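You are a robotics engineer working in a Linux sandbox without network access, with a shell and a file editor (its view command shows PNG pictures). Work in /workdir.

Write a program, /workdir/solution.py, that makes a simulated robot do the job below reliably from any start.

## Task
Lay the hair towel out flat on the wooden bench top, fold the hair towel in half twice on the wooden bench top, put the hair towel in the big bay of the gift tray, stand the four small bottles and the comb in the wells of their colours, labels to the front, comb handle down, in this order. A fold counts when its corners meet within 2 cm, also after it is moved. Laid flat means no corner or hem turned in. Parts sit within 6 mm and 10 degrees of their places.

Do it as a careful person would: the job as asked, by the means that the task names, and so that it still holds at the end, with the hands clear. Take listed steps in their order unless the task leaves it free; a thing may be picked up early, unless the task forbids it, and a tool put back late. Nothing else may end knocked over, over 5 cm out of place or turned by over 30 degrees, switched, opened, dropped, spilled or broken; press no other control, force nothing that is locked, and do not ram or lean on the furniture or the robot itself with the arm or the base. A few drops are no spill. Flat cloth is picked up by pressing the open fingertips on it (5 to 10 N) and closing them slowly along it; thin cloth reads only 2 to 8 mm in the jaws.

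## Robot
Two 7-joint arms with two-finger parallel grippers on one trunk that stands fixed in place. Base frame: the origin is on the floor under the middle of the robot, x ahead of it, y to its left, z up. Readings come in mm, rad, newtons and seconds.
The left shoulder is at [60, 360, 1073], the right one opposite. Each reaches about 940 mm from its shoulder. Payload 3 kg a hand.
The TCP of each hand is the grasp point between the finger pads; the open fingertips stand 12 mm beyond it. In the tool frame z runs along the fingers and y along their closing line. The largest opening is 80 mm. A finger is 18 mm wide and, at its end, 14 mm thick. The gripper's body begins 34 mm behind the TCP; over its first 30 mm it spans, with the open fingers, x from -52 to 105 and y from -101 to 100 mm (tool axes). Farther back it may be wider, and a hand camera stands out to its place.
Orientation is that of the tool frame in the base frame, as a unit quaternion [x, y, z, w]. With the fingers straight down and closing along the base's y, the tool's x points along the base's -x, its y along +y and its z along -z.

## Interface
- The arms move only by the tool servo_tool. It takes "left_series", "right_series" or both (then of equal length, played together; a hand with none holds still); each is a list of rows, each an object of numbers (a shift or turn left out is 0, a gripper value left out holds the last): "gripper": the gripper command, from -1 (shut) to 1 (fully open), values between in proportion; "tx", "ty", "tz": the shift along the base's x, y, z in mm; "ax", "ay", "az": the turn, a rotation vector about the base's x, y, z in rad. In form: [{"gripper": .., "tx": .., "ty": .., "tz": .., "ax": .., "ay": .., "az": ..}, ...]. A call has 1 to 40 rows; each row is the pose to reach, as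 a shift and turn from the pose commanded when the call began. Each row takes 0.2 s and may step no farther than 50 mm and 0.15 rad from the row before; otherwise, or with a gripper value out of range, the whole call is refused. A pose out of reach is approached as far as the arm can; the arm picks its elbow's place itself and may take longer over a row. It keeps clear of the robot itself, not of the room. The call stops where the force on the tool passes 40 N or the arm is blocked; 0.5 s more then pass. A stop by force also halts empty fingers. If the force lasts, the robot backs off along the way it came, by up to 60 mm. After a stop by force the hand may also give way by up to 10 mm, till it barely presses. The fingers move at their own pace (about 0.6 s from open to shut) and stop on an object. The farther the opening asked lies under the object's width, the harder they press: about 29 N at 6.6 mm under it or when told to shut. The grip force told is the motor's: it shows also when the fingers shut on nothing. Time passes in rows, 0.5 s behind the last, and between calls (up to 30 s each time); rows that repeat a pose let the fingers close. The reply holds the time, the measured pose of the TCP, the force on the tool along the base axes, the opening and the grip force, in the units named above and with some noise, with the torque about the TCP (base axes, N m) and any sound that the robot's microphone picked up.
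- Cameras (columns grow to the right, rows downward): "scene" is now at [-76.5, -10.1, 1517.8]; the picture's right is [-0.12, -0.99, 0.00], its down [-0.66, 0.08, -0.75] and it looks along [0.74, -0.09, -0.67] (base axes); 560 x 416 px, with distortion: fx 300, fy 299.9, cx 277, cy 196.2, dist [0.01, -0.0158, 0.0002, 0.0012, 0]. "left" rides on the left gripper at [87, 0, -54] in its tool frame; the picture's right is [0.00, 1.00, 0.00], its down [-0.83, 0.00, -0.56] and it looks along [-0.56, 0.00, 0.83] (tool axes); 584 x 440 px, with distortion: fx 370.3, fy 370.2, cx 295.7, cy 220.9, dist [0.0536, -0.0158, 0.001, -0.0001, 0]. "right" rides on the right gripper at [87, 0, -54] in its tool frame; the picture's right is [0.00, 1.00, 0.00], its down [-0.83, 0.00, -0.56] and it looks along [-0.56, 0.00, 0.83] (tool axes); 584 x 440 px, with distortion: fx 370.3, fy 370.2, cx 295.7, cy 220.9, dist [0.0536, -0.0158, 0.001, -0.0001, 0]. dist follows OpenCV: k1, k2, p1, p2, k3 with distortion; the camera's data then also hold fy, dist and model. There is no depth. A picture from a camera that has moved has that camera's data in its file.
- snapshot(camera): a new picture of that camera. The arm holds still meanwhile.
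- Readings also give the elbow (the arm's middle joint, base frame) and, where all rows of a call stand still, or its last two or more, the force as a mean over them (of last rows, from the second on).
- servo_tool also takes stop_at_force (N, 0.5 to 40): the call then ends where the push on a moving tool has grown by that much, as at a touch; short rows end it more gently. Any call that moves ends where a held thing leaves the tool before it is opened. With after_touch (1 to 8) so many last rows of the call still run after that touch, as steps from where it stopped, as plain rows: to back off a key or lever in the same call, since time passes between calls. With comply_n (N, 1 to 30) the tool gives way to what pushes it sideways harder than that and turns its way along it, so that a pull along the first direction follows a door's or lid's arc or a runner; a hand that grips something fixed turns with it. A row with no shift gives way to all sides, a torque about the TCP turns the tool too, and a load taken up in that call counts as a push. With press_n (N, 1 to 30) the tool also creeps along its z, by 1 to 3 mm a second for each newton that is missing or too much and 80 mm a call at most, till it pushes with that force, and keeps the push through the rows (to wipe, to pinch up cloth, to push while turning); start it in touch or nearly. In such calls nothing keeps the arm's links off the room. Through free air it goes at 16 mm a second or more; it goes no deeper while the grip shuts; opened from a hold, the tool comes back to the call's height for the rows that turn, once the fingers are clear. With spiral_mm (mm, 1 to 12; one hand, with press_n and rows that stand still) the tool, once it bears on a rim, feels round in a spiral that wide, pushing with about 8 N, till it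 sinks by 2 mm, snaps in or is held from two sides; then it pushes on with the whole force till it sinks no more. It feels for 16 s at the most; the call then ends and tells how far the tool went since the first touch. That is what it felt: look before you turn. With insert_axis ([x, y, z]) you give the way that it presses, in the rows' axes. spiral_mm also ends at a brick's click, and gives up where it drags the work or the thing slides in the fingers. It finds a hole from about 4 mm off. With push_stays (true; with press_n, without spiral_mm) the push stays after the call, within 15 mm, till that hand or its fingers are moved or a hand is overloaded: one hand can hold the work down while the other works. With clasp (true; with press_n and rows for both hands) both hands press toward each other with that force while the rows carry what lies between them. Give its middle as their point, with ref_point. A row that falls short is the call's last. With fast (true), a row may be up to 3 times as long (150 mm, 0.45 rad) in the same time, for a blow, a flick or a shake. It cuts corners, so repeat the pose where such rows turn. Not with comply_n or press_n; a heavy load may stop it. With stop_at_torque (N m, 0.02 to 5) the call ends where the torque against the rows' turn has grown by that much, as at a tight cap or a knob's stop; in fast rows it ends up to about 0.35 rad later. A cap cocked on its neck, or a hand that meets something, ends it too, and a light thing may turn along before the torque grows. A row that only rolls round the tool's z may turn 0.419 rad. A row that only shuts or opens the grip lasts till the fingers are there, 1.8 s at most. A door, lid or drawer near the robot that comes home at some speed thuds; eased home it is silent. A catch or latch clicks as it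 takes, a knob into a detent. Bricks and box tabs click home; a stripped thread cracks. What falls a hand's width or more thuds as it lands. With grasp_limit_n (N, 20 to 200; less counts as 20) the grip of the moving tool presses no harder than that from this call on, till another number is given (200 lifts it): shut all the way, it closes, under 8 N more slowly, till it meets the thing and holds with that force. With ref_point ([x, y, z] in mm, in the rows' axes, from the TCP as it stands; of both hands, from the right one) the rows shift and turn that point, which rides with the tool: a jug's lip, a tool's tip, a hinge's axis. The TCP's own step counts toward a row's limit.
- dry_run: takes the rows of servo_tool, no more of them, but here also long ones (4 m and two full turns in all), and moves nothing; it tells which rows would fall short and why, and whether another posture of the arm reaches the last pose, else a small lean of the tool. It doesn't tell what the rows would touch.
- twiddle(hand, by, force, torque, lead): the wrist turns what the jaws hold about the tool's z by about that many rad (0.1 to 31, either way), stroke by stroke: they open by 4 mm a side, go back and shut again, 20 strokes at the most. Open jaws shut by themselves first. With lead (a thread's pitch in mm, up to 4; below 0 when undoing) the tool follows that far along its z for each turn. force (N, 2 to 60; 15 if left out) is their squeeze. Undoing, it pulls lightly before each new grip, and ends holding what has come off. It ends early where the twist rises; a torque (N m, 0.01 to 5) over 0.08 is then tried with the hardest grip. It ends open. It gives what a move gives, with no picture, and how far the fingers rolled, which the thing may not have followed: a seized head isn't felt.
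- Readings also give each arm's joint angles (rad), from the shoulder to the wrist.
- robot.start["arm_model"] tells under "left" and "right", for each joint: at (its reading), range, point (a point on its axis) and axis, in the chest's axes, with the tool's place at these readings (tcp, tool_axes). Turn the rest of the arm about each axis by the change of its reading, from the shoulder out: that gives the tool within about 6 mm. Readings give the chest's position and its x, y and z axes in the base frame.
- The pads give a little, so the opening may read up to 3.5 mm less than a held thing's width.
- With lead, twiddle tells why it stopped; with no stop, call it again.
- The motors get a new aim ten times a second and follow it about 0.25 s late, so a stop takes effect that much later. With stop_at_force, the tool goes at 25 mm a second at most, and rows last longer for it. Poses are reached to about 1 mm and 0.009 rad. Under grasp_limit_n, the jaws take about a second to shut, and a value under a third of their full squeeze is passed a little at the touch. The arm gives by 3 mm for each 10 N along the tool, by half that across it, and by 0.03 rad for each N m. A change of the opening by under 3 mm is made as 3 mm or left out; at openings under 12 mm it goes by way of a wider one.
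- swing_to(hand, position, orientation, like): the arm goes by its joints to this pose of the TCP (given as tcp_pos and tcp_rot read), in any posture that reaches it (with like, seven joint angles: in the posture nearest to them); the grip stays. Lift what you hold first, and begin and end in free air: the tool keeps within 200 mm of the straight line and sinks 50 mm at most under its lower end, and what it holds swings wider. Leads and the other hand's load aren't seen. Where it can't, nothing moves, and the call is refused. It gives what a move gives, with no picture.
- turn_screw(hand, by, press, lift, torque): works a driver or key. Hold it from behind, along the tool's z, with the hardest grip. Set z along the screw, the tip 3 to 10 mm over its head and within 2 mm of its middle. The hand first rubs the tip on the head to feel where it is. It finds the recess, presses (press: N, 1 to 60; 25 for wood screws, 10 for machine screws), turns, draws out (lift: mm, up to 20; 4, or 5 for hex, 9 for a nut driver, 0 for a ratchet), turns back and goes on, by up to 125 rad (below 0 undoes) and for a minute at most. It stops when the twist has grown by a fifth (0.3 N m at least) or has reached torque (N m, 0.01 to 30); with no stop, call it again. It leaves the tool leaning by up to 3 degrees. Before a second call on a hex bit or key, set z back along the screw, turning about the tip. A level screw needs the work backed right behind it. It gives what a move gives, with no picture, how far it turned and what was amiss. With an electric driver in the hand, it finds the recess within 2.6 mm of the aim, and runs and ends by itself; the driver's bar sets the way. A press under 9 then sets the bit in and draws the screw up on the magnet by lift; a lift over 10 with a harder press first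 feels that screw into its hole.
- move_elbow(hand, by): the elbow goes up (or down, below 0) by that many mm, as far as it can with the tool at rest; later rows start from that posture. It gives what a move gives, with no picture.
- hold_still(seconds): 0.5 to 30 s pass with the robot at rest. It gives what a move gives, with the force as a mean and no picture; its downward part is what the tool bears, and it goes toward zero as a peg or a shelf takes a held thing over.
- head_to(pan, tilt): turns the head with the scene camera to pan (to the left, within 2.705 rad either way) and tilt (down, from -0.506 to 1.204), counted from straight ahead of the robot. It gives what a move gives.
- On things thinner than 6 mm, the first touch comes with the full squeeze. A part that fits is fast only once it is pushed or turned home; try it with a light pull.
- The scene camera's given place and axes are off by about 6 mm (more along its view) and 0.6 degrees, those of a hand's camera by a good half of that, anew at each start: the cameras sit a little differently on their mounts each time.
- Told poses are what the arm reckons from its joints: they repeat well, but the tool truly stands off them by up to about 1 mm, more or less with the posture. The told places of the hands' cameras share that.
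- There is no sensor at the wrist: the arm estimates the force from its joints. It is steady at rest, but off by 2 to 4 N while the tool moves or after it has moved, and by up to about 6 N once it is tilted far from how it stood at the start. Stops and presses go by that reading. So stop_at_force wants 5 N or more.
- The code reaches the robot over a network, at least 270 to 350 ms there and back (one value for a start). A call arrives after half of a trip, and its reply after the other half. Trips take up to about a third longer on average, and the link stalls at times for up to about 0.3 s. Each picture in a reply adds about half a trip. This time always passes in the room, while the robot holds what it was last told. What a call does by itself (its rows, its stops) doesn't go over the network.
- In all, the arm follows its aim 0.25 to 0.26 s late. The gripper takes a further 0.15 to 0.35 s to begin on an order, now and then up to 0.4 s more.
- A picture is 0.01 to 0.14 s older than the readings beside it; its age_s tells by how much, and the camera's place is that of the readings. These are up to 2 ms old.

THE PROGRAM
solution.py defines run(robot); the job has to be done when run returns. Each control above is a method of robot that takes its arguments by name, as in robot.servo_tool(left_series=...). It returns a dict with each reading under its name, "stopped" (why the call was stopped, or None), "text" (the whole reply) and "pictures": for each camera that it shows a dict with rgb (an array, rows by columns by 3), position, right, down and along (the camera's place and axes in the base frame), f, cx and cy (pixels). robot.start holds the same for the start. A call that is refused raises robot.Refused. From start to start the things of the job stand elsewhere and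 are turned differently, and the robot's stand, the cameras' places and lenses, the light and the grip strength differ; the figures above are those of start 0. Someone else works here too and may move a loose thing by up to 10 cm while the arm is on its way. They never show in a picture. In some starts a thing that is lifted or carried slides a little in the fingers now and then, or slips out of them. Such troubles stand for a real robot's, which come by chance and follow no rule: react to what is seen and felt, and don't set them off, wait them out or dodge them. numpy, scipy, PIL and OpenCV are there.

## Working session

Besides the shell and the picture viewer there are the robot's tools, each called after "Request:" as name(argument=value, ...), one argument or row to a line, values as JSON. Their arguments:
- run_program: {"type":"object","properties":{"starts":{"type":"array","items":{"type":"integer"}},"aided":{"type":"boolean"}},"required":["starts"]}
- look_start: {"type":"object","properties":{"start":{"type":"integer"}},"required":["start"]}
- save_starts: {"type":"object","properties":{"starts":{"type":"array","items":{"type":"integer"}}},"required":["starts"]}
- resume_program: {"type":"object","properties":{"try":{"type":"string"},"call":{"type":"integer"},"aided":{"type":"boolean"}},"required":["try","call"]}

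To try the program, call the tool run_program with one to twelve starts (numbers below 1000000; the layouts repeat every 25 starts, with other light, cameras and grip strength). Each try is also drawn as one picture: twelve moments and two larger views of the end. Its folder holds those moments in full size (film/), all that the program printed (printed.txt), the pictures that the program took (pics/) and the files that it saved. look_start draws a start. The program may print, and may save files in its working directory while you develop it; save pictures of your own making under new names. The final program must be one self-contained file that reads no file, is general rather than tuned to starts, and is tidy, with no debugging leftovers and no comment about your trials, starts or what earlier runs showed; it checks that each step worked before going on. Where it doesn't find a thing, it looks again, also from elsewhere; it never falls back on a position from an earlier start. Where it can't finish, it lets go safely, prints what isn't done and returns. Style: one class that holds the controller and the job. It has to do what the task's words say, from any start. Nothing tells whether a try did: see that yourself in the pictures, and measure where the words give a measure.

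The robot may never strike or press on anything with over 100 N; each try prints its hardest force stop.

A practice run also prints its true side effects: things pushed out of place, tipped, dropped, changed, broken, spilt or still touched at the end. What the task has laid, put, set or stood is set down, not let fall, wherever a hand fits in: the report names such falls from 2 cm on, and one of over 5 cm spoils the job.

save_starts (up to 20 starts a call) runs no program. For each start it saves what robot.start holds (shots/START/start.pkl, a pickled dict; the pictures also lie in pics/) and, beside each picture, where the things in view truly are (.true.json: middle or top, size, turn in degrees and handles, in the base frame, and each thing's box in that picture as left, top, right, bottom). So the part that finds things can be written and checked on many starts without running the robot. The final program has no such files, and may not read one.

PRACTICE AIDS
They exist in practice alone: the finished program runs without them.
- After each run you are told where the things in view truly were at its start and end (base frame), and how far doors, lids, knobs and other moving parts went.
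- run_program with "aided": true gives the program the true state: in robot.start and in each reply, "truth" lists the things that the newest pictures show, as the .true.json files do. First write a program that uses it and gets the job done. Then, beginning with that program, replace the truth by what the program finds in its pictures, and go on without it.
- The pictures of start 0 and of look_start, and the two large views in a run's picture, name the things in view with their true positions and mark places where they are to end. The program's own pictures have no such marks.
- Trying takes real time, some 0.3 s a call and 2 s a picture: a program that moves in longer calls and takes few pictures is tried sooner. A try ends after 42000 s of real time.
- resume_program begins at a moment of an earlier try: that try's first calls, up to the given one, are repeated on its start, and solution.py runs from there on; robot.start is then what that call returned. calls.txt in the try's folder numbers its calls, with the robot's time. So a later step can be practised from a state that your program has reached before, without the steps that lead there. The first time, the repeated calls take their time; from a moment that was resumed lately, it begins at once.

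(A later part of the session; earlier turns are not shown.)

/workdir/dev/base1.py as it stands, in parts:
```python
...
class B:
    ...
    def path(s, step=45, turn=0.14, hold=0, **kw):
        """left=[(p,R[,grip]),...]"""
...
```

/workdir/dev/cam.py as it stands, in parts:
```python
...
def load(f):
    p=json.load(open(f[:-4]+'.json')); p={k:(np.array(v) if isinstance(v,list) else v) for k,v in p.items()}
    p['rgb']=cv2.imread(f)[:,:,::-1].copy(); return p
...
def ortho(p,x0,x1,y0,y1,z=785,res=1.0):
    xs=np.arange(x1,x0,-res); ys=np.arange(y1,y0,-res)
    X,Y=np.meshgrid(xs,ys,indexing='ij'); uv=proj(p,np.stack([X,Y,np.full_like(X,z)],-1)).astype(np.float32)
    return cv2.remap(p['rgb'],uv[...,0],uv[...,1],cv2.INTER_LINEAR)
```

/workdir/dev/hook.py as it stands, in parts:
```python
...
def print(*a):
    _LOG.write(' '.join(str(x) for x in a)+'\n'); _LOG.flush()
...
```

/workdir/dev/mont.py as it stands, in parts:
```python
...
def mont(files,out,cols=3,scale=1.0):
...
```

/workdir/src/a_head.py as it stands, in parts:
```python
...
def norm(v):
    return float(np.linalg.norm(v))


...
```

```bash
cd /workdir && cat src/d_towel.py src/e_fold.py; cat dev/hook.py dev/r2.py dev/b3.py dev/exp9.py dev/exp10.py dev/mk.sh dev/lib.py
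```

```text
    # ------------------------------------------------------------ seeing and holding the towel

    def survey(self, hand):
        """A picture of the free part of the bench and the towel's outline in it."""
        for x, y, distance in ((690., 290., 500.), (680., 150., 560.), (680., 400., 560.)):
            yaw = 0. if hand == 'left' else 35.
            self.go({hand: [self.shifted(hand, vec(0, 0, max(0., 950. - self.tcp(hand)[2]))),
                            self.viewpoint(vec(x, self.lane + y, BENCH), distance, yaw, 5.)]}, rest=1)
            picture = self.picture(hand)
            ring = towel_outline(picture, (FRONT - 90, self.lane - 260), (970, self.lane + 720))
            if ring is not None:
                return picture, ring
        raise Setback('the towel is not to be seen')

    def close_up(self, hand, corner):
        """The corner as the hand that hovers over it sees it."""
        picture = self.picture(hand)
        ring = towel_outline(picture, corner.tip - 110, corner.tip + 110)
        if ring is not None:
            for seen in towel_corners(picture, ring):
                if norm(seen.tip - corner.tip) < 18 and seen.into @ corner.into > 0.85 and seen.flaw < 12:
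                    return seen
            seen = point_towards(ring, -corner.into, corner.tip)
            if norm(seen.tip - corner.tip) < 44 and seen.into @ corner.into > 0.5:
                return seen
        raise Setback('the corner is not where it was')

    @staticmethod
    def corner_pinch(hand, corner):
        """Fingers on either side of a corner's middle line, both tips level; None if out of reach."""
        at = vec(*(corner.tip + INSET * corner.into), BENCH + 24)
        yaw = wrap(heading(corner.into), MID_YAW[hand])
        if abs(yaw - MID_YAW[hand]) > 125:
            yaw = wrap(yaw, MID_YAW[hand], 180.)
        tilt = least_tilt(hand, at, yaw, corner.into, 14)
        return None if tilt is None or at[0] < FRONT + 12 else Pinch(Aim(at, yaw, tilt, 52.), corner.into, UPRIGHT)

    @staticmethod
    def hem_pinch(hand, corner):
        """Next to a near corner, one finger stands on the cloth and the other pushes the hem up to it."""
        angle = wrap(heading(corner.into) + SIDE[hand] * 45)
        across, yaw = direction(angle), angle - SIDE[hand] * 90
        at = vec(*(corner.tip + 14 * across + HEM_INSET * direction(yaw)), BENCH + 20)
        usable = abs(angle) < 45 and at[0] > FRONT + 24 and in_reach(hand, at, tool_axes(yaw, 3 * across))
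        return Pinch(Aim(at, yaw, 3 * across, 44.), across, across) if usable else None

    def take(self, corners, plan):
        """Looks closely at each hand's corner and pinches the cloth as `plan` has it; returns the corners."""
        pinches = {hand: plan(hand, corner) for hand, corner in corners.items()}
        if None in pinches.values():
            raise Setback('the corner is out of reach')
        self.go({hand: Aim(vec(*pinch.aim.at[:2], BENCH + 110), pinch.aim.yaw, None, 80.)
                 for hand, pinch in pinches.items()}, rest=1)
        corners = {hand: self.close_up(hand, corner) for hand, corner in corners.items()}
        for hand, corner in corners.items():
            pinch = plan(hand, corner) or pinches[hand]
            pinches[hand] = pinch._replace(aim=pinch.aim._replace(yaw=wrap(pinch.aim.yaw, self.yaw(hand), 180.)))
        self.pinch(pinches)
        return corners

    def pinch(self, pinches):
        """Presses the open fingertips on the cloth, shuts them slowly along it and lifts it a little."""
        self.go({hand: [aim._replace(at=aim.at + (0, 0, 40)), aim] for hand, (aim, _, _) in pinches.items()})
        series = {}
        for hand, (aim, cloth, drift) in pinches.items():
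            gaps = [aim.gap] * 5 + list(np.linspace(aim.gap, 14., int((aim.gap - 14) / 7) + 1)[1:]) + [0.] * 4
            series[f'{hand}_series'] = [{'gripper': gap / 40. - 1, 'tx': drift[0] * (aim.gap - gap) / 2,
                                         'ty': drift[1] * (aim.gap - gap) / 2} for gap in gaps]
            self.cloth[hand] = wrap(heading(cloth) - aim.yaw)
        if self.call('servo_tool', **series, press_n=7., grasp_limit_n=60.)['stopped']:
            self.call('servo_tool', **{key: [{'gripper': -1.}] * 4 for key in series}, press_n=7.)
        self.go({hand: self.shifted(hand, vec(*(12 * pinch.cloth), 45)) for hand, pinch in pinches.items()}, step=25.)
        self.check_hold(*pinches)

    def check_hold(self, *hands):
        for hand in hands:
            if not 1.2 < self.gap(hand) < 12.5:
                raise Setback(f'the {hand} hand has no hold on the cloth')

    def trailing(self, hand, angle):
        """The yaw at which the held cloth leaves the fingers in a given direction."""
        yaw = wrap(angle - self.cloth[hand], MID_YAW[hand])
        return float(np.clip(yaw, MID_YAW[hand] - 135, MID_YAW[hand] + 135))

    def let_go(self, *hands):
        """Opens the fingers and lifts them off, away from the cloth, so that its edge unrolls outward."""
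        away = {hand: -direction(self.yaw(hand) + self.cloth.pop(hand)) for hand in hands}
        self.go({hand: [self.shifted(hand, vec(0, 0, 0), 44.)] * 5
                 + [Aim(self.tcp(hand) + vec(*(reach * away[hand]), rise)) for reach, rise in ((15, 5), (28, 25), (28, 90))]
                 for hand in hands})

    def put_down(self):
        """Lays whatever cloth is still held on the free part of the bench, and clears the view."""
        self.cloth = {hand: angle for hand, angle in self.cloth.items() if self.gap(hand) > 1.2}
        if self.cloth:
            half = min(norm(self.tcp('left') - self.tcp('right')) / 2, 150.)
            if len(self.cloth) == 1:
                self.park(*set(HANDS) - set(self.cloth))
                half = 20.
            self.move({hand: [Aim(vec(x, self.lane + 270 + SIDE[hand] * half, z), -SIDE[hand] * 60.)
                              for x, z in ((570., 1150.), (760., 830.))] for hand in self.cloth}, step=30.)
            self.let_go(*self.cloth)
        self.park('right')

    # ------------------------------------------------------------ laying the towel out

    def drag_out(self, hand):
        """Hangs the towel from one hand and draws it out along the bench, its lowest point last."""
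        def place(x, along, z):
            return vec(x, self.lane + 310 + SIDE[hand] * along, z)

        yaw = self.trailing(hand, -SIDE[hand] * 90.)
        here = self.tcp(hand)
        self.go({hand: [Aim(vec(*(here + place(640, -100, 0))[:2] / 2, 1120.)), Aim(place(610, -240, 1300), yaw)]},
                step=35., rest=3)
        self.go({hand: [Aim(place(*p)) for p in ((615, -210, 1268), (630, -100, 1215), (655, 50, 1090),
                                                 (680, 190, 940), (690, 270, 850))]}, step=30.)
        self.check_hold(hand)

    def drape(self, middle, span, end, slant=None):
        """Spreads the towel between the hands, hangs it before the bench and draws it up over the edge.

        With a slant, the cloth leaves the hands that far turned and `span` is only the most it may give.
        """
        def pair(x, half, z):
            return {hand: Aim(vec(x, middle + SIDE[hand] * half, z),
                              self.trailing(hand, -SIDE[hand] * slant) if slant else -SIDE[hand] * 90.) for hand in HANDS}

        half = span / 2
        if slant:
            half = min(span, norm((self.tcp('left') - self.tcp('right'))[:2]) + 20) / 2 - 25
            self.go(pair(600., half, 1110.), step=35.)
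            self.move(pair(600., span / 2 + 15, 1110.), step=10., stop_at_force=5.)
            half = (self.tcp('left')[1] - self.tcp('right')[1]) / 2 - 6
        else:
            self.go(pair(600., half - 5, 1110.), step=35.)
        self.check_hold(*HANDS)
        self.go(pair(470., half, 1090.), step=30., rest=3)
        way = [pair(x, half, z) for x, z in ((470., 960.), (560., 920.), (end - 90, 850.), (end, 822. if slant else 806.))]
        self.go({hand: [aims[hand] for aims in way] for hand in HANDS}, step=30.)
        self.check_hold(*HANDS)

    def flat_corners(self, picture, ring):
        """The near and the far corners, by hand, if the towel lies flat and squarely where it can be folded."""
        corners = [corner for corner in towel_corners(picture, ring) if corner.flaw < 8][:4]
        if len(corners) < 4 or area(ring) < 0.95 * LONG * SHORT:
            return None
        corners.sort(key=lambda corner: corner.tip[0])
        near, far = (dict(zip(HANDS, sorted(corners[k:k + 2], key=lambda corner: -corner.tip[1]))) for k in (0, 2))
        misfit = [norm(far[hand].tip - near[hand].tip) - SHORT for hand in HANDS]
        misfit += [norm(ends['left'].tip - ends['right'].tip) - LONG for ends in (near, far)]
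        misfit += [0.7 * (norm(far['left'].tip - near['right'].tip) - norm(far['right'].tip - near['left'].tip))]
        placed = (all(self.hem_pinch(hand, near[hand]) and far[hand].tip[0] < 880 for hand in HANDS)
                  and abs(far['right'].tip[1] - self.towel_right()) < 35)
        return (near, far) if placed and max(map(abs, misfit)) < 15 else None

    def near_hem(self, ring, corners):
        """The two ends of a long hem that lies bare and flat on the robot's side, or None."""
        for ends in combinations([corner for corner in corners if corner.flaw < 5], 2):
            right, left = sorted(ends, key=lambda corner: corner.tip[1])
            if bare_hem(ring, right, left) and self.hem_pinch('left', left) and self.hem_pinch('right', right):
                return {'left': left, 'right': right}
        return None

    def top_hem(self, picture, corners, held=None):
        """The two ends of a long hem that lies on top of the rest and that the hands can pinch, or None."""
        hems = []
        for first, other in permutations(corners + ([held] if held else []), 2):
            hem = other.tip - first.tip
            right, left = (first, other) if hem[1] > 0 else (other, first)
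            if (first.flaw < 8 and 0.45 < first.into @ unit(hem) < 0.9 and other.into @ hem < 0
                    and -45 < norm(hem) - LONG < 30 and abs(hem[1]) > 260
                    and self.corner_pinch('left', left) and (right is held or self.corner_pinch('right', right))
                    and hem_clarity(picture, first.tip, other.tip) > 0.05):
                hems.append((right is not held, first.flaw + min(other.flaw, 20), len(hems), left, right))
        return dict(zip(HANDS, min(hems)[3:])) if hems else None

    def towel_right(self):
        """y of the flat towel's right edge: clear of the tray, and in reach of the left hand."""
        return max(self.lane + 35., -60.)

    def lay_roughly(self, ends):
        self.take(ends, self.corner_pinch)
        self.drape(self.towel_right() + LONG / 2, LONG - 1.4 * INSET, FRONT + SHORT - 15, 135.)
        self.let_go(*HANDS)

    def lay_neatly(self, ends):
        self.take(ends, self.hem_pinch)
        self.drape(self.towel_right() + LONG / 2, LONG - 2 * HEM_INSET, FRONT + SHORT - 3)
        self.cloth = {hand: -SIDE[hand] * 90. for hand in HANDS}
        self.let_go(*HANDS)

    def open_by_diagonal(self, corner):
        """From one corner, finds the opposite one and lays the towel doubled between the two."""
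        self.take({'left': corner}, self.corner_pinch)
        self.drag_out('left')
        picture, ring = self.survey('right')
        held = self.tcp('left')[:2]
        ring_right = ring[ring[:, 1] < held[1]]
        free = ring_right[np.argmax(np.linalg.norm(ring_right - held, axis=1))] if len(ring_right) else held
        if norm(free - held) < 410:
            self.let_go('left')
            return
        self.take({'right': point_towards(ring, unit(free - held))}, self.corner_pinch)
        self.drape(self.lane + 290., np.hypot(LONG, SHORT) - 2 * INSET, 790., 90.)
        self.let_go('left')
        picture, ring = self.survey('left')
        into = direction(self.yaw('right') + self.cloth['right'])
        held = Corner(self.tcp('right')[:2] - INSET * into, into, 0., np.inf)
        corners = [corner for corner in towel_corners(picture, ring) if norm(corner.tip - held.tip) > 150]
        ends = self.top_hem(picture, corners, held)
        if ends and ends['right'] is held:
            self.lay_roughly({'left': ends['left']})
        else:
            self.let_go('right')

    def lay_flat(self):
        """Works on the towel until it lies flat; returns its near and its far corners."""
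        failed = []
        for _ in range(14):
            ends = None
            try:
                self.put_down()
                picture, ring = self.survey('left')
                if flat := self.flat_corners(picture, ring):
                    return flat
                corners = towel_corners(picture, ring) + [point_towards(ring, direction(a)) for a in (135., 90., 180., -90.)]
                corners = [corner for corner in corners if sum(norm(corner.tip - tip) < 25 for tip in failed) < 2]
                if ends := self.near_hem(ring, corners):
                    self.lay_neatly(ends)
                elif ends := self.top_hem(picture, corners):
                    self.lay_roughly(ends)
                else:
                    corners = [corner for corner in corners if self.corner_pinch('left', corner)]
                    if not corners:
                        failed.clear()
                        raise Setback('no corner of the towel is in reach')
                    ends = {'left': min(corners, key=lambda corner: min(corner.flaw, 30) + corner.tip[0] / 40)}
                    self.open_by_diagonal(ends['left'])
                    failed.clear()
            except Setback as setback:
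                print(f'Laying the towel out: {setback}.')
                failed += [corner.tip for corner in (ends or {}).values()]
        raise Setback('the towel could not be laid flat')

    # ------------------------------------------------------------ folding

    def turn_over(self, ends, onward, height):
        """Carries the held edge over in an arch until the rear fingertip pins it at each hand's aim.

        That finger stays put while the other opens, so the edge unrolls from a known place.
        """
        ways, opening = {}, {}
        for hand, end in ends.items():
            tilt = least_tilt(hand, end.at + vec(*(20 * onward), 10), end.yaw)
            if tilt is None:
                raise Setback('the fold is out of reach')
            tilt = tilt + max(0., 5. - tilt @ onward) * onward
            axes = tool_axes(end.yaw, tilt)
            spread = axes[:, 1] * np.sign(axes[:2, 1] @ onward)
            start, goal = self.tcp(hand), end.at - 12 * axes[:, 2] + 2 * spread + (0, 0, 8 * spread[2] + 5 * abs(axes[2, 0]))
            ways[hand] = [Aim(start + (goal - start) * (1 - np.cos(np.pi * part)) / 2 + (0, 0, height * np.sin(np.pi * part)),
                              self.yaw(hand) + (end.yaw - self.yaw(hand)) * part,
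                              self.tilt(hand) + (tilt - self.tilt(hand)) * min(1., 1.3 * part))
                          for part in np.linspace(0, 1, 9)[1:]]
            opening[hand] = [Aim(goal + spread * out + (0, 0, rise), end.yaw, tilt, gap) for gap, out, rise in REL[len(ends)]]
            opening[hand].append(Aim(goal + spread * 20 + (0, 0, 70)))
        self.go(ways, step=30., rest=1)
        print('OVER', self.tw(), _f([self.tcp(h) for h in ends]), _f([self.tilt(h) for h in ends]), _f([self.state[h + '_ft_force'] for h in ends]))
        self.check_hold(*ends)
        self.cloth.clear()
        self.go(opening)

    def fold_once(self, near, far):
        """Lays the near hem on the far one; returns the outer far corner at each end of the strip."""
        self.go({hand: Aim(vec(*(corner.tip + 30 * corner.into), BENCH + 130), -SIDE[hand] * 90., None, 80.)
                 for hand, corner in far.items()}, rest=1)
        far = {hand: self.close_up(hand, corner) for hand, corner in far.items()}
        if max(corner.flaw for corner in far.values()) > 8:
            raise Setback('a far corner does not lie flat')
        self.take(near, self.hem_pinch)
        along = unit(far['left'].tip - far['right'].tip)
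        across = right_of(along)
        middle = (far['left'].tip + far['right'].tip) / 2
        self.turn_over({hand: Aim(vec(*(middle - 42 * across + (SIDE[hand] * (LONG / 2 - HEM_INSET) - STAGGER) * along),
                                      BENCH + 8), heading(across) - SIDE[hand] * 90) for hand in HANDS}, across, 70.)

        self.go({hand: Aim(vec(*(far[hand].tip - 70 * across - SIDE[hand] * 20 * along), BENCH + 150), -SIDE[hand] * 90., None, 80.)
                 for hand in HANDS}, rest=1)
        tips = {}
        for hand in HANDS:
            outward = SIDE[hand] * along
            ring = towel_outline(self.picture(hand), far[hand].tip - (220, 120), far[hand].tip + (80, 120), BENCH + 8)
            if ring is None:
                raise Setback('the folded towel is not where it was')
            end = box_round(ring[ring @ outward > (ring @ outward).max() - 70], along)
            tips[hand] = end.middle + end.length / 2 * outward + end.width / 2 * across
            print('END', hand, _f(end), _f(tips[hand] - far[hand].tip))
        return tips

    def fold_twice(self, tips):
        """Lays the left end of the strip on its right end."""
        along = unit(tips['left'] - tips['right'])
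        across = right_of(along)
        grip = Aim(vec(*(tips['left'] - (V['gap'] / 2 - 6) * along - V['off'] * across), BENCH + 25), heading(across), -5 * along, V['gap'])
        self.go({'left': grip._replace(at=grip.at + (0, 0, 80)), 'right': self.parking('right')})
        self.pinch({'left': Pinch(grip, -along, -along)})
        end = tips['right'] + (V['gap'] - 4 + STAGGER) * along - V['off'] * across
        self.turn_over({'left': Aim(vec(*end, BENCH + 16), heading(across))}, -along, 115.)
        return self.find_packet('left', tips['right'] + 105 * along - 75 * across, along)

    def find_packet(self, hand, middle, along):
        """The rectangle round the twice folded towel; its length runs from the open end to the spine."""
        self.go({hand: self.viewpoint(vec(*middle, BENCH), 300., 0., 10.)}, rest=1)
        ring = towel_outline(self.picture(hand), middle - 220, middle + 220, BENCH + 15)
        if ring is None:
            raise Setback('the folded towel is not where it was')
        return box_round(ring, direction(wrap(cv2.minAreaRect(ring.astype(np.float32))[2], heading(along), 90.)))

import time as _time, sys as _sys, copy as _copy, pickle as _pk
_LOG=open('log.txt','w')
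def print(*a):
    _LOG.write(' '.join(str(x) for x in a)+'\n'); _LOG.flush()
np.set_printoptions(precision=1,suppress=True)
def _f(x):
    if isinstance(x,Corner): return '<%d,%d %d a%d f%.1f>'%(*x.tip,heading(x.into),x.angle,x.flaw)
    if isinstance(x,dict): return '{'+' '.join('%s:%s'%(str(k)[:5],_f(v)) for k,v in x.items() if k not in('rgb',))+'}' if 'rgb' not in x else 'pic'
    if isinstance(x,np.ndarray): return str(np.round(x,1).tolist()) if x.size<7 else 'arr'
    if isinstance(x,(list,tuple)): return '['+' '.join(_f(v) for v in x)+']'
    if isinstance(x,(float,np.floating)): return '%.2f'%x
    return str(x)
class Dev(GiftPacker):
    n=0; seen={}; hist=[]
    def call(s,control,**a):
        r=GiftPacker.call(s,control,**a); s.n+=1
        for t in r.get('truth',[]): s.seen[t['name']]=t
        if r.get('stopped'): print('   #%d stopped'%s.n,r['stopped'][:110])
        for l in r['text'].split('\n'):
            if 'out of reach' in l or 'sound' in l.lower() or 'thud' in l: print('   #%d'%s.n,l[:170])
        s.hist.append((r.get('t'),r.get('left_tcp_pos'),_copy.deepcopy({k:(tuple(v) if isinstance(v,Pose) else v) for k,v in s.__dict__.items() if k not in('robot','state','hist')})))
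        if s.n%5==0: s.dump()
        return r
    def dump(s): _pk.dump(s.hist,open('states.pkl','wb'))
    def restore(s):
        import glob
        st=s.robot.start
        if st['t']<0.01: return False
        for f in sorted(glob.glob('/workdir/runs/*/states.pkl'))[::-1]:
            try: H=_pk.load(open(f,'rb'))
            except Exception: continue
            for t,p,d in H:
                if t is not None and abs(t-st['t'])<0.06 and p is not None and norm(np.subtract(p,st['left_tcp_pos']))<0.6:
                    s.__dict__.update(d); print('restored',f,s.n)
                    s.tray=Pose(*d['tray']) if d.get('tray') else standing((705,d['lane']-105,780),0) if d.get('lane') else None
                    s.mount={h:m if len(m)==6 else np.insert(m,3,(0,0)) for h,m in s.mount.items()}
                    return True
        return False
    def tr(s,item):
        t=s.seen.get({'shampoo':'mini shampoo','conditioner':'mini conditioner','serum':'hair serum'}.get(item.name,item.name))
        return '' if not t else '| T %s z%s y%s t%s'%(t['centre'][:2],t['foot_top_z'][0],t['yaw'],t['tilt'])
    def tw(s):
        t=s.seen.get('hair towel')
        if not t: return ''
        c=np.array(t['own_corners']); m=max(norm(p[:2]-q[:2]) for p in c for q in c)
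        return '%s %.2f'%(c.astype(int).tolist(),t['lies_open'])+(' MAX %.1f'%m if m<80 else '')
def _wrap(name):
    f=getattr(GiftPacker,name)
    def g(s,*a,**k):
        r=None
        try:
            r=f(s,*a,**k); return r
        except Setback as e:
            r='!! '+str(e)[:60]; raise
        finally:
            print('#%d t%.0f %s %s -> %s | w %.1f %.1f |'%(s.n,s.state['t'],name,_f(a) if name not in ('pinch','turn_over','flat_corners','near_hem','fold_once','fold_twice','transfer') else '',_f(r),s.gap('left'),s.gap('right')),s.tw() if name in TW else '')
    setattr(Dev,name,g)
TW='survey pinch drag_out drape turn_over let_go fold_once fold_twice slide_packet clamp_packet lay_packet'.split()
for _n in TW+'find_packet close_up top_hem near_hem flat_corners measure_tray transfer'.split():
    if hasattr(GiftPacker,_n): _wrap(_n)
def _which(robot):
    import pickle,glob
    for f in glob.glob('/workdir/shots/*/start.pkl'):
        d=pickle.load(open(f,'rb'))
        if d['left_tcp_pos']==list(robot.start['left_tcp_pos']): return int(f.split('/')[-2])
SLOW=[(g,(g-4)/2,0) for g in (16,16,24,32,40,48,56,60,60,60,60)]+[(60,28,30)]
PIN=[(16,4,0)]*4+[(80,o,0) for o in (16,28,36,36,36,36)]+[(80,36,30)]
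FREE=[(16,0,0)]*4+[(16,0,8)]+[(80,0,8)]*4+[(80,20,12),(80,30,40)]
REL={2:SLOW,1:PIN}; V={}
VS=[dict(off=60,gap=46.,r=PIN),dict(off=60,gap=40.,r=PIN),dict(off=66,gap=46.,r=PIN),dict(off=66,gap=40.,r=PIN)]
def run(robot):
    j=Dev(robot)
    for t in robot.start.get('truth',[]): j.seen[t['name']]=t
    j.lane=j.seen['wooden bench top']['top'][1]+15
    j.park('left'); j.calibrate('right'); j.park('right'); j.calibrate('left')
    for k in range(4):
        V.update(VS[k%4]); REL[1]=V['r']
        try:
            t0=j.state['t']; f=j.lay_flat(); t1=j.state['t']
            tips=j.fold_once(*f); c=np.array(j.seen['hair towel']['own_corners'])
            o=np.argsort(c[:,1]); r=o[:2][np.argsort(c[o[:2],2])]; l=o[2:][np.argsort(c[o[2:],2])]
            s1='F1 r%s l%s'%((c[r[1]]-c[r[0]])[:2].astype(int),(c[l[1]]-c[l[0]])[:2].astype(int))
            b=j.fold_twice(tips); c=np.array(j.seen['hair towel']['own_corners'])
            print('RES v%d n%d lay %.0fs'%(k%4,j.n,t1-t0),s1,'| L2,3,4',*[(c[i]-c[r[0]])[:2].astype(int) for i in (r[1],l[1],l[0])],j.tw().split()[-1],'box %.0f %.0f'%b[2:],'w %.1f'%j.lastw)
        except Setback as e: print('RES v%d FAILED'%(k%4),e)
    j.dump()
_p=Dev.pinch
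def _pp(s,p):
    _p(s,p); s.lastw=s.gap('left')
Dev.pinch=_pp
def run(robot):
    j=Dev(robot)
    for t in robot.start.get('truth',[]): j.seen[t['name']]=t
    if not j.restore():
        j.glance_at_tray(); print('rough',_f(j.tray.at))
        j.calibrate('right'); j.measure_tray()
    print('tray',_f(j.tray.at),_f(heading(j.tray.axes[:,0])),'mount',j.mount['right'].tolist(),'cast',j.cast['right'])
    try: j.stand_items()
    finally: j.dump()
    j.park('right')
def slide(b):
    c=b.corners()[:,:2]
    P=V(c[:,0].mean()-65,c[:,1].mean()+95)
    R=rz(45)@DOWN
    b.path(right=([450,-350,1100],DOWN),left=(V(*P,900),R,70))
    b.path(left=(V(*P,815),R,70))
    b.last=b.r.servo_tool(left_series=[{'tx':0}]*5,press_n=3); b.tw('pressed %s'%b.pose('left')[0]); gaps(b); b.snap('left')
    p=b.pose('left')[0]
    b.path(left=(V(680,60,p[2]),rz(-45)@DOWN),step=15,turn=0.1); b.tw('turned'); gaps(b); b.snap('left')
    b.path(left=(V(585,60,p[2]),None),step=15); b.tw('dragged'); gaps(b); b.snap('left')
    b.path(left=(V(585,60,900),None))
def run(robot):
    b=B(robot); b.y0=-150
    b.snap('right'); gaps(b)
    slide(b)
    top(b,590,210,300)
def carry(b):
    c=b.corners()[:,:2]
    y=c[:,1].mean()+55
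    R=rz(90)@DOWN; G=ry(-48)@R; d=G[:,2]
    T=V(520,y,792)-12*d
    b.path(right=[(V(470,y,900),R,80),(T+V(-50,0,40),G),(T+V(-45,0,0),G),(T,G)],step=30); joints(b); b.snap('right'); gaps(b)
    b.last=b.r.servo_tool(right_series=[{'gripper':-1}],grasp_limit_n=60); b.tw('shut'); gaps(b); b.snap('right')
    yb=b.y0-90-12
    H=V(770,yb,1020)
    b.path(right=[(T+V(5,0,50),G),(V(570,y,950),ry(-20)@R),(V(650,y,1030),R),(H,lean('right',H,R))],step=35,hold=2); b.tw('hang'); gaps(b); b.snap('scene'); joints(b)
    E=ry(-15)@R
    b.path(right=[(V(740,yb,965),E),(V(690,yb,900),E),(V(630,yb,845),E),(V(585,yb,822),E)],step=25); b.tw('laid'); gaps(b); b.snap('right'); joints(b)
    b.path(right=(V(572,yb,828),None,40),hold=1); b.tw('open'); gaps(b); b.snap('right')
    b.path(right=(V(555,yb,900),None)); b.snap('right')
def run(robot):
    b=B(robot); b.y0=-150
    b.snap('right'); gaps(b)
    carry(b)
    top(b,667,-90,300)
cd /workdir; cat src/[a-y]_*.py dev/hook.py "$@" > solution.py; python3 -m py_compile solution.py
import glob,json,sys,pickle
sys.path.insert(0,'/workdir/dev')
for _f in sorted(glob.glob('/workdir/src/[a-y]_*.py'))[:0]: pass
exec(''.join(open(f).read() for f in sorted(glob.glob('/workdir/src/[a-y]_*.py'))))
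from cam import load,ortho
from mont import mont
np.set_printoptions(precision=1,suppress=True,linewidth=200)
```

View /workdir/start0/pics/000_scene.png

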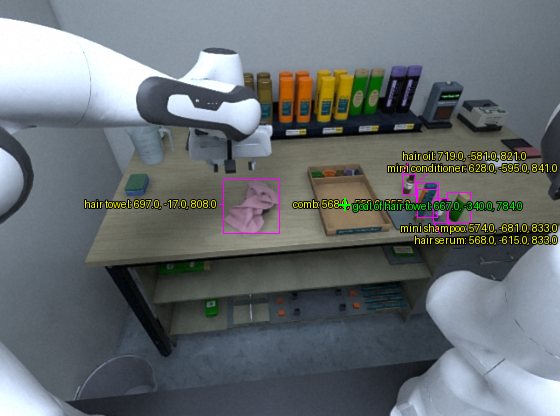

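```bash
cd /workdir && ls runs | tr '\n' ' '; echo; grep -h "^RES" runs/029*/log.txt; cat dev/cam.py dev/mont.py; ls runs/029_start14 runs/029_start14/pics | head -80
```

```text
002_start1 004_start1 005_start1 006_start1 007_start1 008_start0 008_start1 008_start13 008_start3 009_start0 009_start1 009_start13 009_start3 009_start5 009_start6 010_start0 010_start1 010_start13 010_start3 010_start5 010_start6 011_start13 012_start13 013_start13 014_start13 015_start13 016_start13 017_start13 018_start13 019_start13 020_start13 021_start13 022_start13 023_start0 023_start1 023_start2 023_start6 024_start0 024_start1 024_start2 024_start6 025_start1 025_start2 025_start3 025_start4 026_start1 026_start3 026_start5 026_start8 027_start1 027_start3 027_start5 027_start9 028_start10 028_start11 028_start12 028_start3 029_start13 029_start14 029_start15 029_start16 029_start17 029_start18 030_start22 030_start4 030_start7 031_start10 031_start12 031_start16 031_start18 031_start24 031_start3 031_start32 031_start47 032_start3 033_start0 033_start2 033_start3 033_start7 034_start0 034_start2 034_start3 034_start7 035_start101 035_start108 035_start110 035_start112 035_start116 035_start119 035_start120 035_start122 036_start112 
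RES v0 n90 lay 185s F1 r[-3 -8] l[ -1 -12] | L2,3,4 [-4 -8] [-1 -1] [ 9 16] 27.3 box 211 163 w 6.7
RES v1 n218 lay 313s F1 r[-8 -8] l[-1 -6] | L2,3,4 [-5 -7] [2 5] [ 3 18] 26.2 box 214 163 w 6.0
RES v2 n368 lay 406s F1 r[-6 -9] l[  0 -15] | L2,3,4 [-7 -9] [-3 -7] [-9  7] 16.1 box 211 157 w 6.2
RES v3 n500 lay 331s F1 r[-5 -5] l[  0 -11] | L2,3,4 [-4 -5] [5 4] [ 7 20] 27.3 box 212 161 w 5.9
RES v0 n77 lay 134s F1 r[-4 -8] l[  1 -12] | L2,3,4 [-4 -8] [  2 -11] [-1 -5] 11.2 box 214 157 w 6.6
RES v1 n221 lay 364s F1 r[-4 -8] l[  4 -12] | L2,3,4 [-5 -6] [ 1 -8] [-4  2] 11.2 box 211 156 w 6.2
RES v2 n319 lay 212s F1 r[-3 -6] l[ -1 -11] | L2,3,4 [-3 -5] [1 6] [ 9 23] 30.5 box 212 162 w 8.6
RES v3 n441 lay 294s F1 r[-4 -9] l[  1 -13] | L2,3,4 [-4 -9] [-4 17] [ 60 136] 0.35 box 267 197 w 2.3
RES v0 n109 lay 254s F1 r[-9 -6] l[ -2 -13] | L2,3,4 [-9 -6] [1 3] [-1  4] 13.5 box 206 161 w 7.6
RES v1 n186 lay 160s F1 r[-6 -8] l[  2 -11] | L2,3,4 [-6 -7] [-5 -7] [-15  15] 24.2 box 210 159 w 5.9
RES v2 n310 lay 316s F1 r[-8 -9] l[ -2 -12] | L2,3,4 [-9 -8] [ -4 -12] [-6 -1] 12.6 box 212 157 w 7.6
RES v3 n412 lay 236s F1 r[-7 -8] l[-2 -8] | L2,3,4 [-8 -7] [ -3 -16] [ -5 -10] 16.3 box 210 160 w 7.1
RES v0 n77 lay 138s F1 r[-2 -7] l[  0 -15] | L2,3,4 [-2 -6] [ 3 -9] [-2  4] 13.9 box 212 158 w 4.6
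RES v1 n258 lay 486s F1 r[-3 -7] l[  0 -13] | L2,3,4 [-2 -7] [5 5] [ 4 12] 19.9 box 210 163 w 6.1
RES v2 n375 lay 282s F1 r[-4 -7] l[  1 -13] | L2,3,4 [-1 -7] [  4 -10] [-1 -7] 10.8 box 211 160 w 6.7
RES v3 n562 lay 521s F1 r[-4 -8] l[  1 -14] | L2,3,4 [-5 -8] [ 0 -4] [-11  23] 31.6 box 214 159 w 4.9
RES v0 n77 lay 142s F1 r[-5 -8] l[  0 -13] | L2,3,4 [-6 -8] [-2 -8] [-9 -1] 10.0 box 207 162 w 6.4
RES v1 n167 lay 200s F1 r[-8 -9] l[  0 -11] | L2,3,4 [-6 -9] [-1 -5] [-2 11] 20.4 box 210 158 w 4.4
RES v2 n278 lay 271s F1 r[-4 -8] l[  3 -13] | L2,3,4 [-4 -8] [ -3 -10] [-6 -1] 10.4 box 212 159 w 7.2
RES v3 n409 lay 335s F1 r[-6 -8] l[  2 -13] | L2,3,4 [-6 -8] [ 3 13] [-6 26] 34.0 box 219 161 w 4.0
RES v0 n77 lay 139s F1 r[-4 -6] l[  2 -13] | L2,3,4 [-4 -6] [  1 -13] [-5 -4] 13.0 box 215 158 w 6.3
RES v1 n217 lay 344s F1 r[-4 -7] l[ -2 -11] | L2,3,4 [-1 -7] [ -1 -10] [-4 -4] 10.0 box 212 159 w 6.5
RES v2 n337 lay 284s F1 r[-1 -7] l[  2 -14] | L2,3,4 [-1 -7] [  0 -13] [-6 -5] 13.0 box 213 160 w 6.8
RES v3 n494 lay 404s F1 r[-4 -7] l[  3 -13] | L2,3,4 [-5 -7] [2 4] [ 0 14] 21.6 box 210 164 w 5.8
import json,numpy as np,cv2,glob,os
def load(f):
    p=json.load(open(f[:-4]+'.json')); p={k:(np.array(v) if isinstance(v,list) else v) for k,v in p.items()}
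    p['rgb']=cv2.imread(f)[:,:,::-1].copy(); return p
def proj(p,X):
    R=np.array([p['right'],p['down'],p['along']]); c=(np.asarray(X,float)-p['position'])@R.T
    z=np.maximum(c[...,2],1e-3); x=c[...,0]/z; y=c[...,1]/z; k1,k2,p1,p2,k3=p['dist']; r2=np.minimum(x*x+y*y,2.5); f=1+k1*r2+k2*r2*r2+k3*r2**3
    return np.stack([p['f']*(x*f+2*p1*x*y+p2*(r2+2*x*x))+p['cx'],p['fy']*(y*f+p1*(r2+2*y*y)+2*p2*x*y)+p['cy']],-1)
def ortho(p,x0,x1,y0,y1,z=785,res=1.0):
    xs=np.arange(x1,x0,-res); ys=np.arange(y1,y0,-res)
    X,Y=np.meshgrid(xs,ys,indexing='ij'); uv=proj(p,np.stack([X,Y,np.full_like(X,z)],-1)).astype(np.float32)
    return cv2.remap(p['rgb'],uv[...,0],uv[...,1],cv2.INTER_LINEAR)
import sys,cv2,numpy as np
def mont(files,out,cols=3,scale=1.0):
    ims=[]
    for f in files:
        im=cv2.imread(f) if isinstance(f,str) else f
        if scale!=1: im=cv2.resize(im,None,fx=scale,fy=scale,interpolation=cv2.INTER_CUBIC if scale>1 else cv2.INTER_AREA)
        if isinstance(f,str): cv2.putText(im,'/'.join(f.split('/')[-3:]),(4,14),0,0.45,(0,255,255),1)
        ims.append(im)
    H=max(i.shape[0] for i in ims); W=max(i.shape[1] for i in ims)
    rows=(len(ims)+cols-1)//cols
    M=np.zeros((H*rows,W*cols,3),np.uint8)
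    for k,im in enumerate(ims): M[k//cols*H:k//cols*H+im.shape[0],k%cols*W:k%cols*W+im.shape[1]]=im
    cv2.imwrite(out,M)
if __name__=='__main__':
    mont(sys.argv[4:],sys.argv[1],int(sys.argv[2]),float(sys.argv[3]))
runs/029_start14:
calls.txt
film
film.png
log.txt
pics
printed.txt
solution.py
states.pkl

runs/029_start14/pics:
000_left.json
000_left.png
000_right.json
000_right.png
000_scene.json
000_scene.png
004_right.json
004_right.png
008_left.json
008_left.png
010_left.json
010_left.png
013_left.json
013_left.png
023_right.json
023_right.png
026_right.json
026_right.png
040_left.json
040_left.png
042_left.json
042_left.png
057_left.json
057_left.png
060_left.json
060_left.png
061_right.json
061_right.png
074_left.json
074_left.png
077_left.json
077_left.png
078_right.json
078_right.png
080_left.json
080_left.png
081_right.json
081_right.png
090_left.json
090_left.png
091_right.json
091_right.png
101_left.json
101_left.png
103_left.json
103_left.png
105_left.json
105_left.png
114_right.json
114_right.png
119_left.json
119_left.png
121_left.json
121_left.png
130_right.json
130_right.png
135_left.json
135_left.png
137_left.json
137_left.png
146_right.json
146_right.png
150_left.json
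150_left.png
152_left.json
152_left.png
154_right.json
154_right.png
167_left.json
```

```bash
cd /workdir && python3 - <<'E'
import json,glob
t=json.load(open(glob.glob('shots/0/pics/*scene*.true.json')[0]))
for x in (t if isinstance(t,list) else t.get('things',t)):
    print(x)
E
grep -n "find_packet\|^RES" runs/029_start14/log.txt; sed -n '/fold_once/,/RES v0/p' runs/029_start14/log.txt | head -20; cat runs/029_start14/pics/077_left.json | head -c 1500
```

```text
{'name': 'hair towel', 'centre': [697.0, -17.0, 808.0], 'corners': [[745.0, -96.0, 787.0], [828.0, -23.0, 794.0], [643.0, 95.0, 783.0], [578.0, -14.0, 783.0]], 'top_z': 867.0, 'own_corners': [[811.0, -5.0, 783.0], [679.0, -41.0, 783.0], [643.0, 95.0, 783.0], [702.0, -101.0, 783.0]], 'lies_open': 0.21, 'box': [223, 179, 279, 233]}
{'name': 'wooden bench top', 'top': [770.0, -250.0, 780.0], 'size': [1480.0, 490.0], 'yaw': -90.0}
{'name': 'big bay of the gift tray', 'top': [667.0, -340.0, 784.0], 'size': [202.0, 252.0], 'yaw': -90.0}
{'name': 'mini shampoo', 'centre': [574.0, -681.0, 833.0], 'size': [37.0, 23.0, 106.0], 'yaw': 14.0, 'tilt': 0, 'foot_top_z': [780.0, 886.0], 'box': [447, 192, 470, 222]}
{'name': 'mini conditioner', 'centre': [628.0, -595.0, 841.0], 'size': [37.0, 23.0, 106.0], 'yaw': -105.0, 'tilt': 0, 'foot_top_z': [788.0, 894.0], 'box': [416, 182, 438, 209]}
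{'name': 'hair oil', 'centre': [719.0, -581.0, 821.0], 'size': [28.0, 28.0, 83.0], 'yaw': 129.0, 'tilt': 0, 'foot_top_z': [780.0, 863.0], 'box': [402, 174, 415, 194]}
{'name': 'hair serum', 'centre': [568.0, -615.0, 833.0], 'size': [20.0, 20.0, 91.0], 'yaw': -90.0, 'tilt': 0, 'foot_top_z': [788.0, 879.0], 'box': [433, 198, 448, 222]}
{'name': 'comb', 'centre': [568.0, -559.0, 855.0], 'size': [25.0, 6.0, 135.0], 'yaw': -90.0, 'tilt': 0, 'foot_top_z': [788.0, 923.0], 'box': [417, 189, 437, 217]}
44:#77 t195 find_packet [left [764.3, 36.5] [-0.0, 1.0]] -> [[765.9, 43.9] [-0.0, 1.0] 214.08 156.85] | w 79.6 79.6 | 
46:RES v0 n77 lay 134s F1 r[-4 -8] l[  1 -12] | L2,3,4 [-4 -8] [  2 -11] [-1 -5] 11.2 box 214 157 w 6.6
143:#221 t606 find_packet [left [767.1, 36.6] [-0.0, 1.0]] -> [[767.2, 47.3] [-0.0, 1.0] 211.38 156.37] | w 79.6 79.6 | 
145:RES v1 n221 lay 364s F1 r[-4 -8] l[  4 -12] | L2,3,4 [-5 -6] [ 1 -8] [-4  2] 11.2 box 211 156 w 6.2
206:#319 t864 find_packet [left [762.6, 37.6] [-0.0, 1.0]] -> [[765.4, 48.0] [-0.0, 1.0] 212.25 161.84] | w 80.0 79.6 | 
208:RES v2 n319 lay 212s F1 r[-3 -6] l[ -1 -11] | L2,3,4 [-3 -5] [1 6] [ 9 23] 30.5 box 212 162 w 8.6
291:#441 t1204 find_packet [left [765.4, 36.8] [-0.0, 1.0]] -> [[786.2, 71.7] [-0.0, 1.0] 267.02 196.92] | w 80.0 79.6 | 
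293:RES v3 n441 lay 294s F1 r[-4 -9] l[  1 -13] | L2,3,4 [-4 -9] [-4 17] [ 60 136] 0.35 box 267 197 w 2.3
#69 t175 fold_once  -> {left:[833.4, 362.0] right:[841.2, -67.1]} | w 80.0 79.6 | [[835, -65, 797], [834, 346, 797], [833, 358, 789], [839, -57, 793]] 0.53
#73 t185 pinch  -> None | w 6.6 79.6 | [[835, -61, 797], [832, 314, 855], [822, 334, 846], [840, -52, 793]] 0.48
OVER [[837, -60, 795], [830, -35, 839], [819, 8, 831], [841, -52, 791]] 0.26 MAX 70.3 [[777.9, -18.8, 811.9]] [[10.8, -5.9]] [[0.00 0.30 4.40]]
#75 t193 turn_over  -> None | w 79.6 79.6 | [[839, -57, 789], [845, -60, 798], [842, -54, 803], [843, -49, 784]] 0.27 MAX 11.2
#77 t195 find_packet [left [764.3, 36.5] [-0.0, 1.0]] -> [[765.9, 43.9] [-0.0, 1.0] 214.08 156.85] | w 79.6 79.6 | 
#77 t195 fold_twice  -> [[765.9, 43.9] [-0.0, 1.0] 214.08 156.85] | w 79.6 79.6 | [[839, -57, 789], [845, -60, 798], [842, -54, 803], [843, -49, 784]] 0.27 MAX 11.2
RES v0 n77 lay 134s F1 r[-4 -8] l[  1 -12] | L2,3,4 [-4 -8] [  2 -11] [-1 -5] 11.2 box 214 157 w 6.6
#213 t584 fold_once  -> {left:[836.3, 361.5] right:[844.0, -67.0]} | w 80.0 79.6 | [[837, -66, 796], [837, 346, 797], [833, 358, 784], [841, -58, 794]] 0.52
#217 t596 pinch  -> None | w 6.2 79.6 | [[838, -61, 796], [826, 322, 849], [821, 334, 837], [842, -54, 793]] 0.48
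OVER [[839, -61, 794], [828, -46, 828], [789, -10, 830], [844, -54, 791]] 0.25 MAX 71.4 [[780.3, -24.4, 811.7]] [[12.6, -6.6]] [[0.80 0.00 4.40]]
#219 t604 turn_over  -> None | w 79.6 79.6 | [[840, -55, 788], [846, -57, 797], [841, -47, 807], [845, -49, 786]] 0.26 MAX 11.2
#221 t606 find_packet [left [767.1, 36.6] [-0.0, 1.0]] -> [[767.2, 47.3] [-0.0, 1.0] 211.38 156.37] | w 79.6 79.6 | 
#221 t606 fold_twice  -> [[767.2, 47.3] [-0.0, 1.0] 211.38 156.37] | w 79.6 79.6 | [[840, -55, 788], [846, -57, 797], [841, -47, 807], [845, -49, 786]] 0.26 MAX 11.2
RES v1 n221 lay 364s F1 r[-4 -8] l[  4 -12] | L2,3,4 [-5 -6] [ 1 -8] [-4  2] 11.2 box 211 156 w 6.2
#223 t609 survey [left] -> [pic arr] | w 79.6 79.6 | [[840, -55, 788], [846, -57, 797], [841, -47, 807], [845, -49, 786]] 0.26 MAX 11.2
#223 t609 flat_corners  -> None | w 79.6 79.6 | 
#223 t609 near_hem  -> None | w 79.6 79.6 | 
#223 t609 top_hem [pic [<691,-54 40 a100 f3.0> <691,151 -47 a96 f3.7> <853,158 -131 a88 f3.7> <855,-60 135 a84 f5.2> <694,147 -44 a99 finf> <829,157 -116 a119 finf> <688,124 -26 a123 finf> <757,-61 90 a171 finf>]] -> None | w 79.6 79.6 | 
#225 t612 close_up [left <691,-54 40 a100 f3.0>] -> <695,-53 43 a95 f5.5> | w 79.6 79.6 | 
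#228 t620 pinch  -> None | w 7.8 79.6 | [[828, -57, 788], [832, -58, 796], [831, -49, 803], [835, -51, 787]] 0.24 MAX 9.2
{"position": [822.1, 423.8, 963.4], "right": [1.0, 0.0016, -0.0001], "down": [0.0015, -0.8243, 0.5662], "along": [0.0008, -0.5662, -0.8243], "f": 370.3, "cx": 295.7, "cy": 220.9, "fy": 370.2, "dist": [0.0536, -0.0158, 0.001, -0.0001, 0], "model": "radial", "age_s": 0.048}
```

```bash
cd /workdir && cat > /tmp/pk.py <<'E'
import sys; sys.path.insert(0,'/workdir/dev')
from lib import *
import re,os
S=[]
for d in sorted(glob.glob('/workdir/runs/029_*')):
    L=open(d+'/log.txt').read().split('\n')
    for i,l in enumerate(L):
        if ' find_packet ' in l:
            n=int(l.split()[0][1:]); c=np.array(eval(L[i+1].split('| ')[-1].split(']]')[0]+']]'))
            m=max(norm(p[:2]-q[:2]) for p in c for q in c)
            f=[x for x in glob.glob(d+'/pics/*_left.png') if abs(int(os.path.basename(x)[:3])-n)<=0]
            S.append((m,f[0],c))
S.sort(key=lambda s:s[0])
ims=[]
for m,f,c in S:
    p=load(f); x0,y0=c[:,0].max()+25,np.sort(c[:,1])[0]
    im=ortho(p,x0-200,x0,y0-25,y0+110,z=800,res=0.55)[:,:,::-1].copy()
    g=im.astype(float); im=np.clip(g*170/np.percentile(g[...,2],80),0,255).astype(np.uint8)
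    for q in c:
        u=((y0+110-q[1])/.55,(x0-q[0])/.55); cv2.circle(im,(int(u[0]),int(u[1])),2,(0,255,0) if q[2]<795 else (255,0,0),-1)
    cv2.putText(im,'%.0f %s'%(m,f.split('/')[-3][-2:]+' '+f[-12:-9]),(3,14),0,.5,(0,255,255),1)
    ims.append(im)
mont(ims,'/tmp/pk.png',8)
E
python3 /tmp/pk.py
```

```text
Traceback (most recent call last):
  File "/tmp/pk.py", line 12, in <module>
    S.append((m,f[0],c))
                ~^^^
IndexError: list index out of range
```

View /tmp/pk.png

```text
The path /tmp/pk.png does not exist. Please provide a valid path.
```

```bash
cd /workdir && ls runs/029_start14/pics | grep png | tr '\n' ' '; cat > /tmp/fix.py <<'E'
s=open('/tmp/pk.py').read()
s=s.replace("            S.append((m,f[0],c))","            if f: S.append((m,f[0],c))\n            else: print('none',d,n)")
open('/tmp/pk.py','w').write(s)
E
python3 /tmp/fix.py; python3 /tmp/pk.py
```

```text
000_left.png 000_right.png 000_scene.png 004_right.png 008_left.png 010_left.png 013_left.png 023_right.png 026_right.png 040_left.png 042_left.png 057_left.png 060_left.png 061_right.png 074_left.png 077_left.png 078_right.png 080_left.png 081_right.png 090_left.png 091_right.png 101_left.png 103_left.png 105_left.png 114_right.png 119_left.png 121_left.png 130_right.png 135_left.png 137_left.png 146_right.png 150_left.png 152_left.png 154_right.png 167_left.png 169_left.png 170_right.png 184_left.png 186_left.png 194_right.png 196_right.png 207_left.png 211_left.png 214_left.png 215_right.png 227_left.png 229_left.png 230_right.png 241_left.png 243_left.png 244_right.png 246_left.png 247_right.png 255_left.png 256_right.png 265_left.png 267_left.png 269_left.png 277_right.png 281_left.png 283_left.png 291_right.png 295_left.png 297_left.png 306_right.png 308_right.png 319_left.png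 321_left.png 332_left.png 335_left.png 336_right.png 346_left.png 348_left.png 349_right.png 351_left.png 352_right.png 360_left.png 361_right.png 369_left.png 371_left.png 373_left.png 381_right.png 385_left.png 388_left.png 396_left.png 398_left.png 405_left.png 407_left.png 416_right.png 420_left.png 422_left.png 430_right.png 432_right.png 442_left.png 446_left.png 448_left.png 449_right.png 461_left.png 463_left.png 464_right.png 475_left.png 477_left.png 478_right.png 480_left.png 481_right.png 488_left.png 489_right.png 497_left.png none /workdir/runs/029_start13 90
none /workdir/runs/029_start13 218
none /workdir/runs/029_start13 368
none /workdir/runs/029_start13 500
none /workdir/runs/029_start14 221
none /workdir/runs/029_start14 441
none /workdir/runs/029_start15 109
none /workdir/runs/029_start15 186
none /workdir/runs/029_start16 77
none /workdir/runs/029_start16 258
none /workdir/runs/029_start16 375
none /workdir/runs/029_start16 562
none /workdir/runs/029_start17 167
none /workdir/runs/029_start17 278
none /workdir/runs/029_start18 77
none /workdir/runs/029_start18 217
none /workdir/runs/029_start18 337
none /workdir/runs/029_start18 494/tmp/pk.py:19: RuntimeWarning: invalid value encountered in divide
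  g=im.astype(float); im=np.clip(g*170/np.percentile(g[...,2],80),0,255).astype(np.uint8)
/tmp/pk.py:19: RuntimeWarning: invalid value encountered in cast
  g=im.astype(float); im=np.clip(g*170/np.percentile(g[...,2],80),0,255).astype(np.uint8)
```

View /tmp/pk.png

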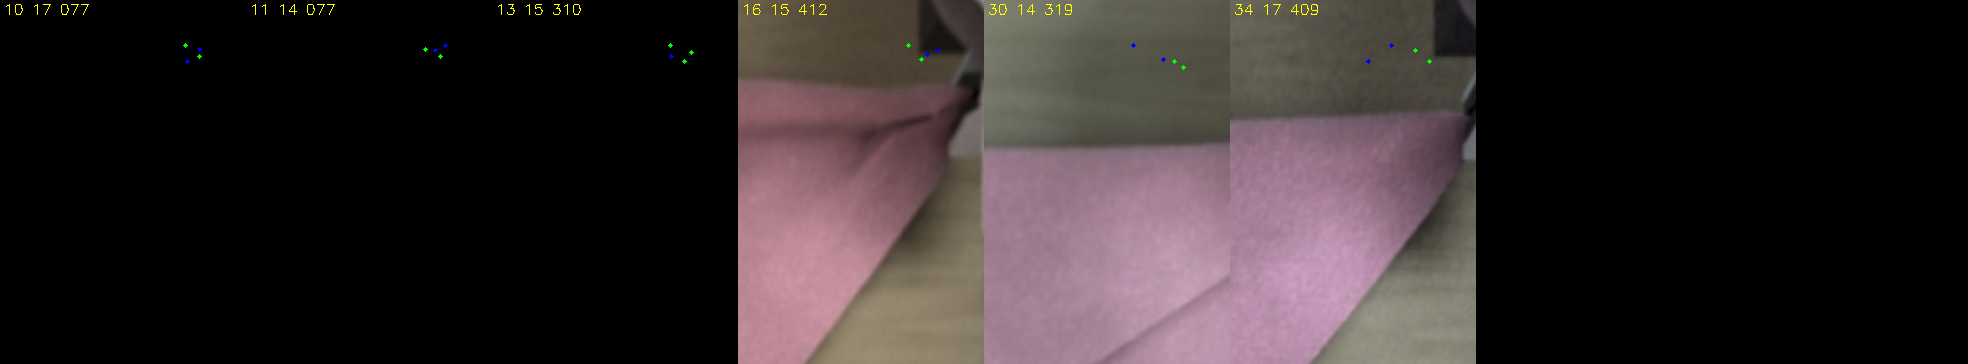

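```bash
cd /workdir && python3 dev/mont.py /tmp/m.png 2 1.3 runs/029_start14/pics/077_left.png runs/029_start14/pics/319_left.png runs/029_start17/pics/077_left.png runs/029_start15/pics/310_left.png; cat runs/029_start14/printed.txt | head; sed -n 70,80p runs/029_start14/calls.txt
```

```text
70 179.3 s servo_tool
71 180.7 s servo_tool
72 184.1 s servo_tool
73 185.3 s servo_tool
74 190.1 s servo_tool
75 193.4 s servo_tool
76 195.2 s servo_tool
77 195.5 s snapshot
78 198.2 s servo_tool
79 198.5 s snapshot
80 201.3 s servo_tool
```

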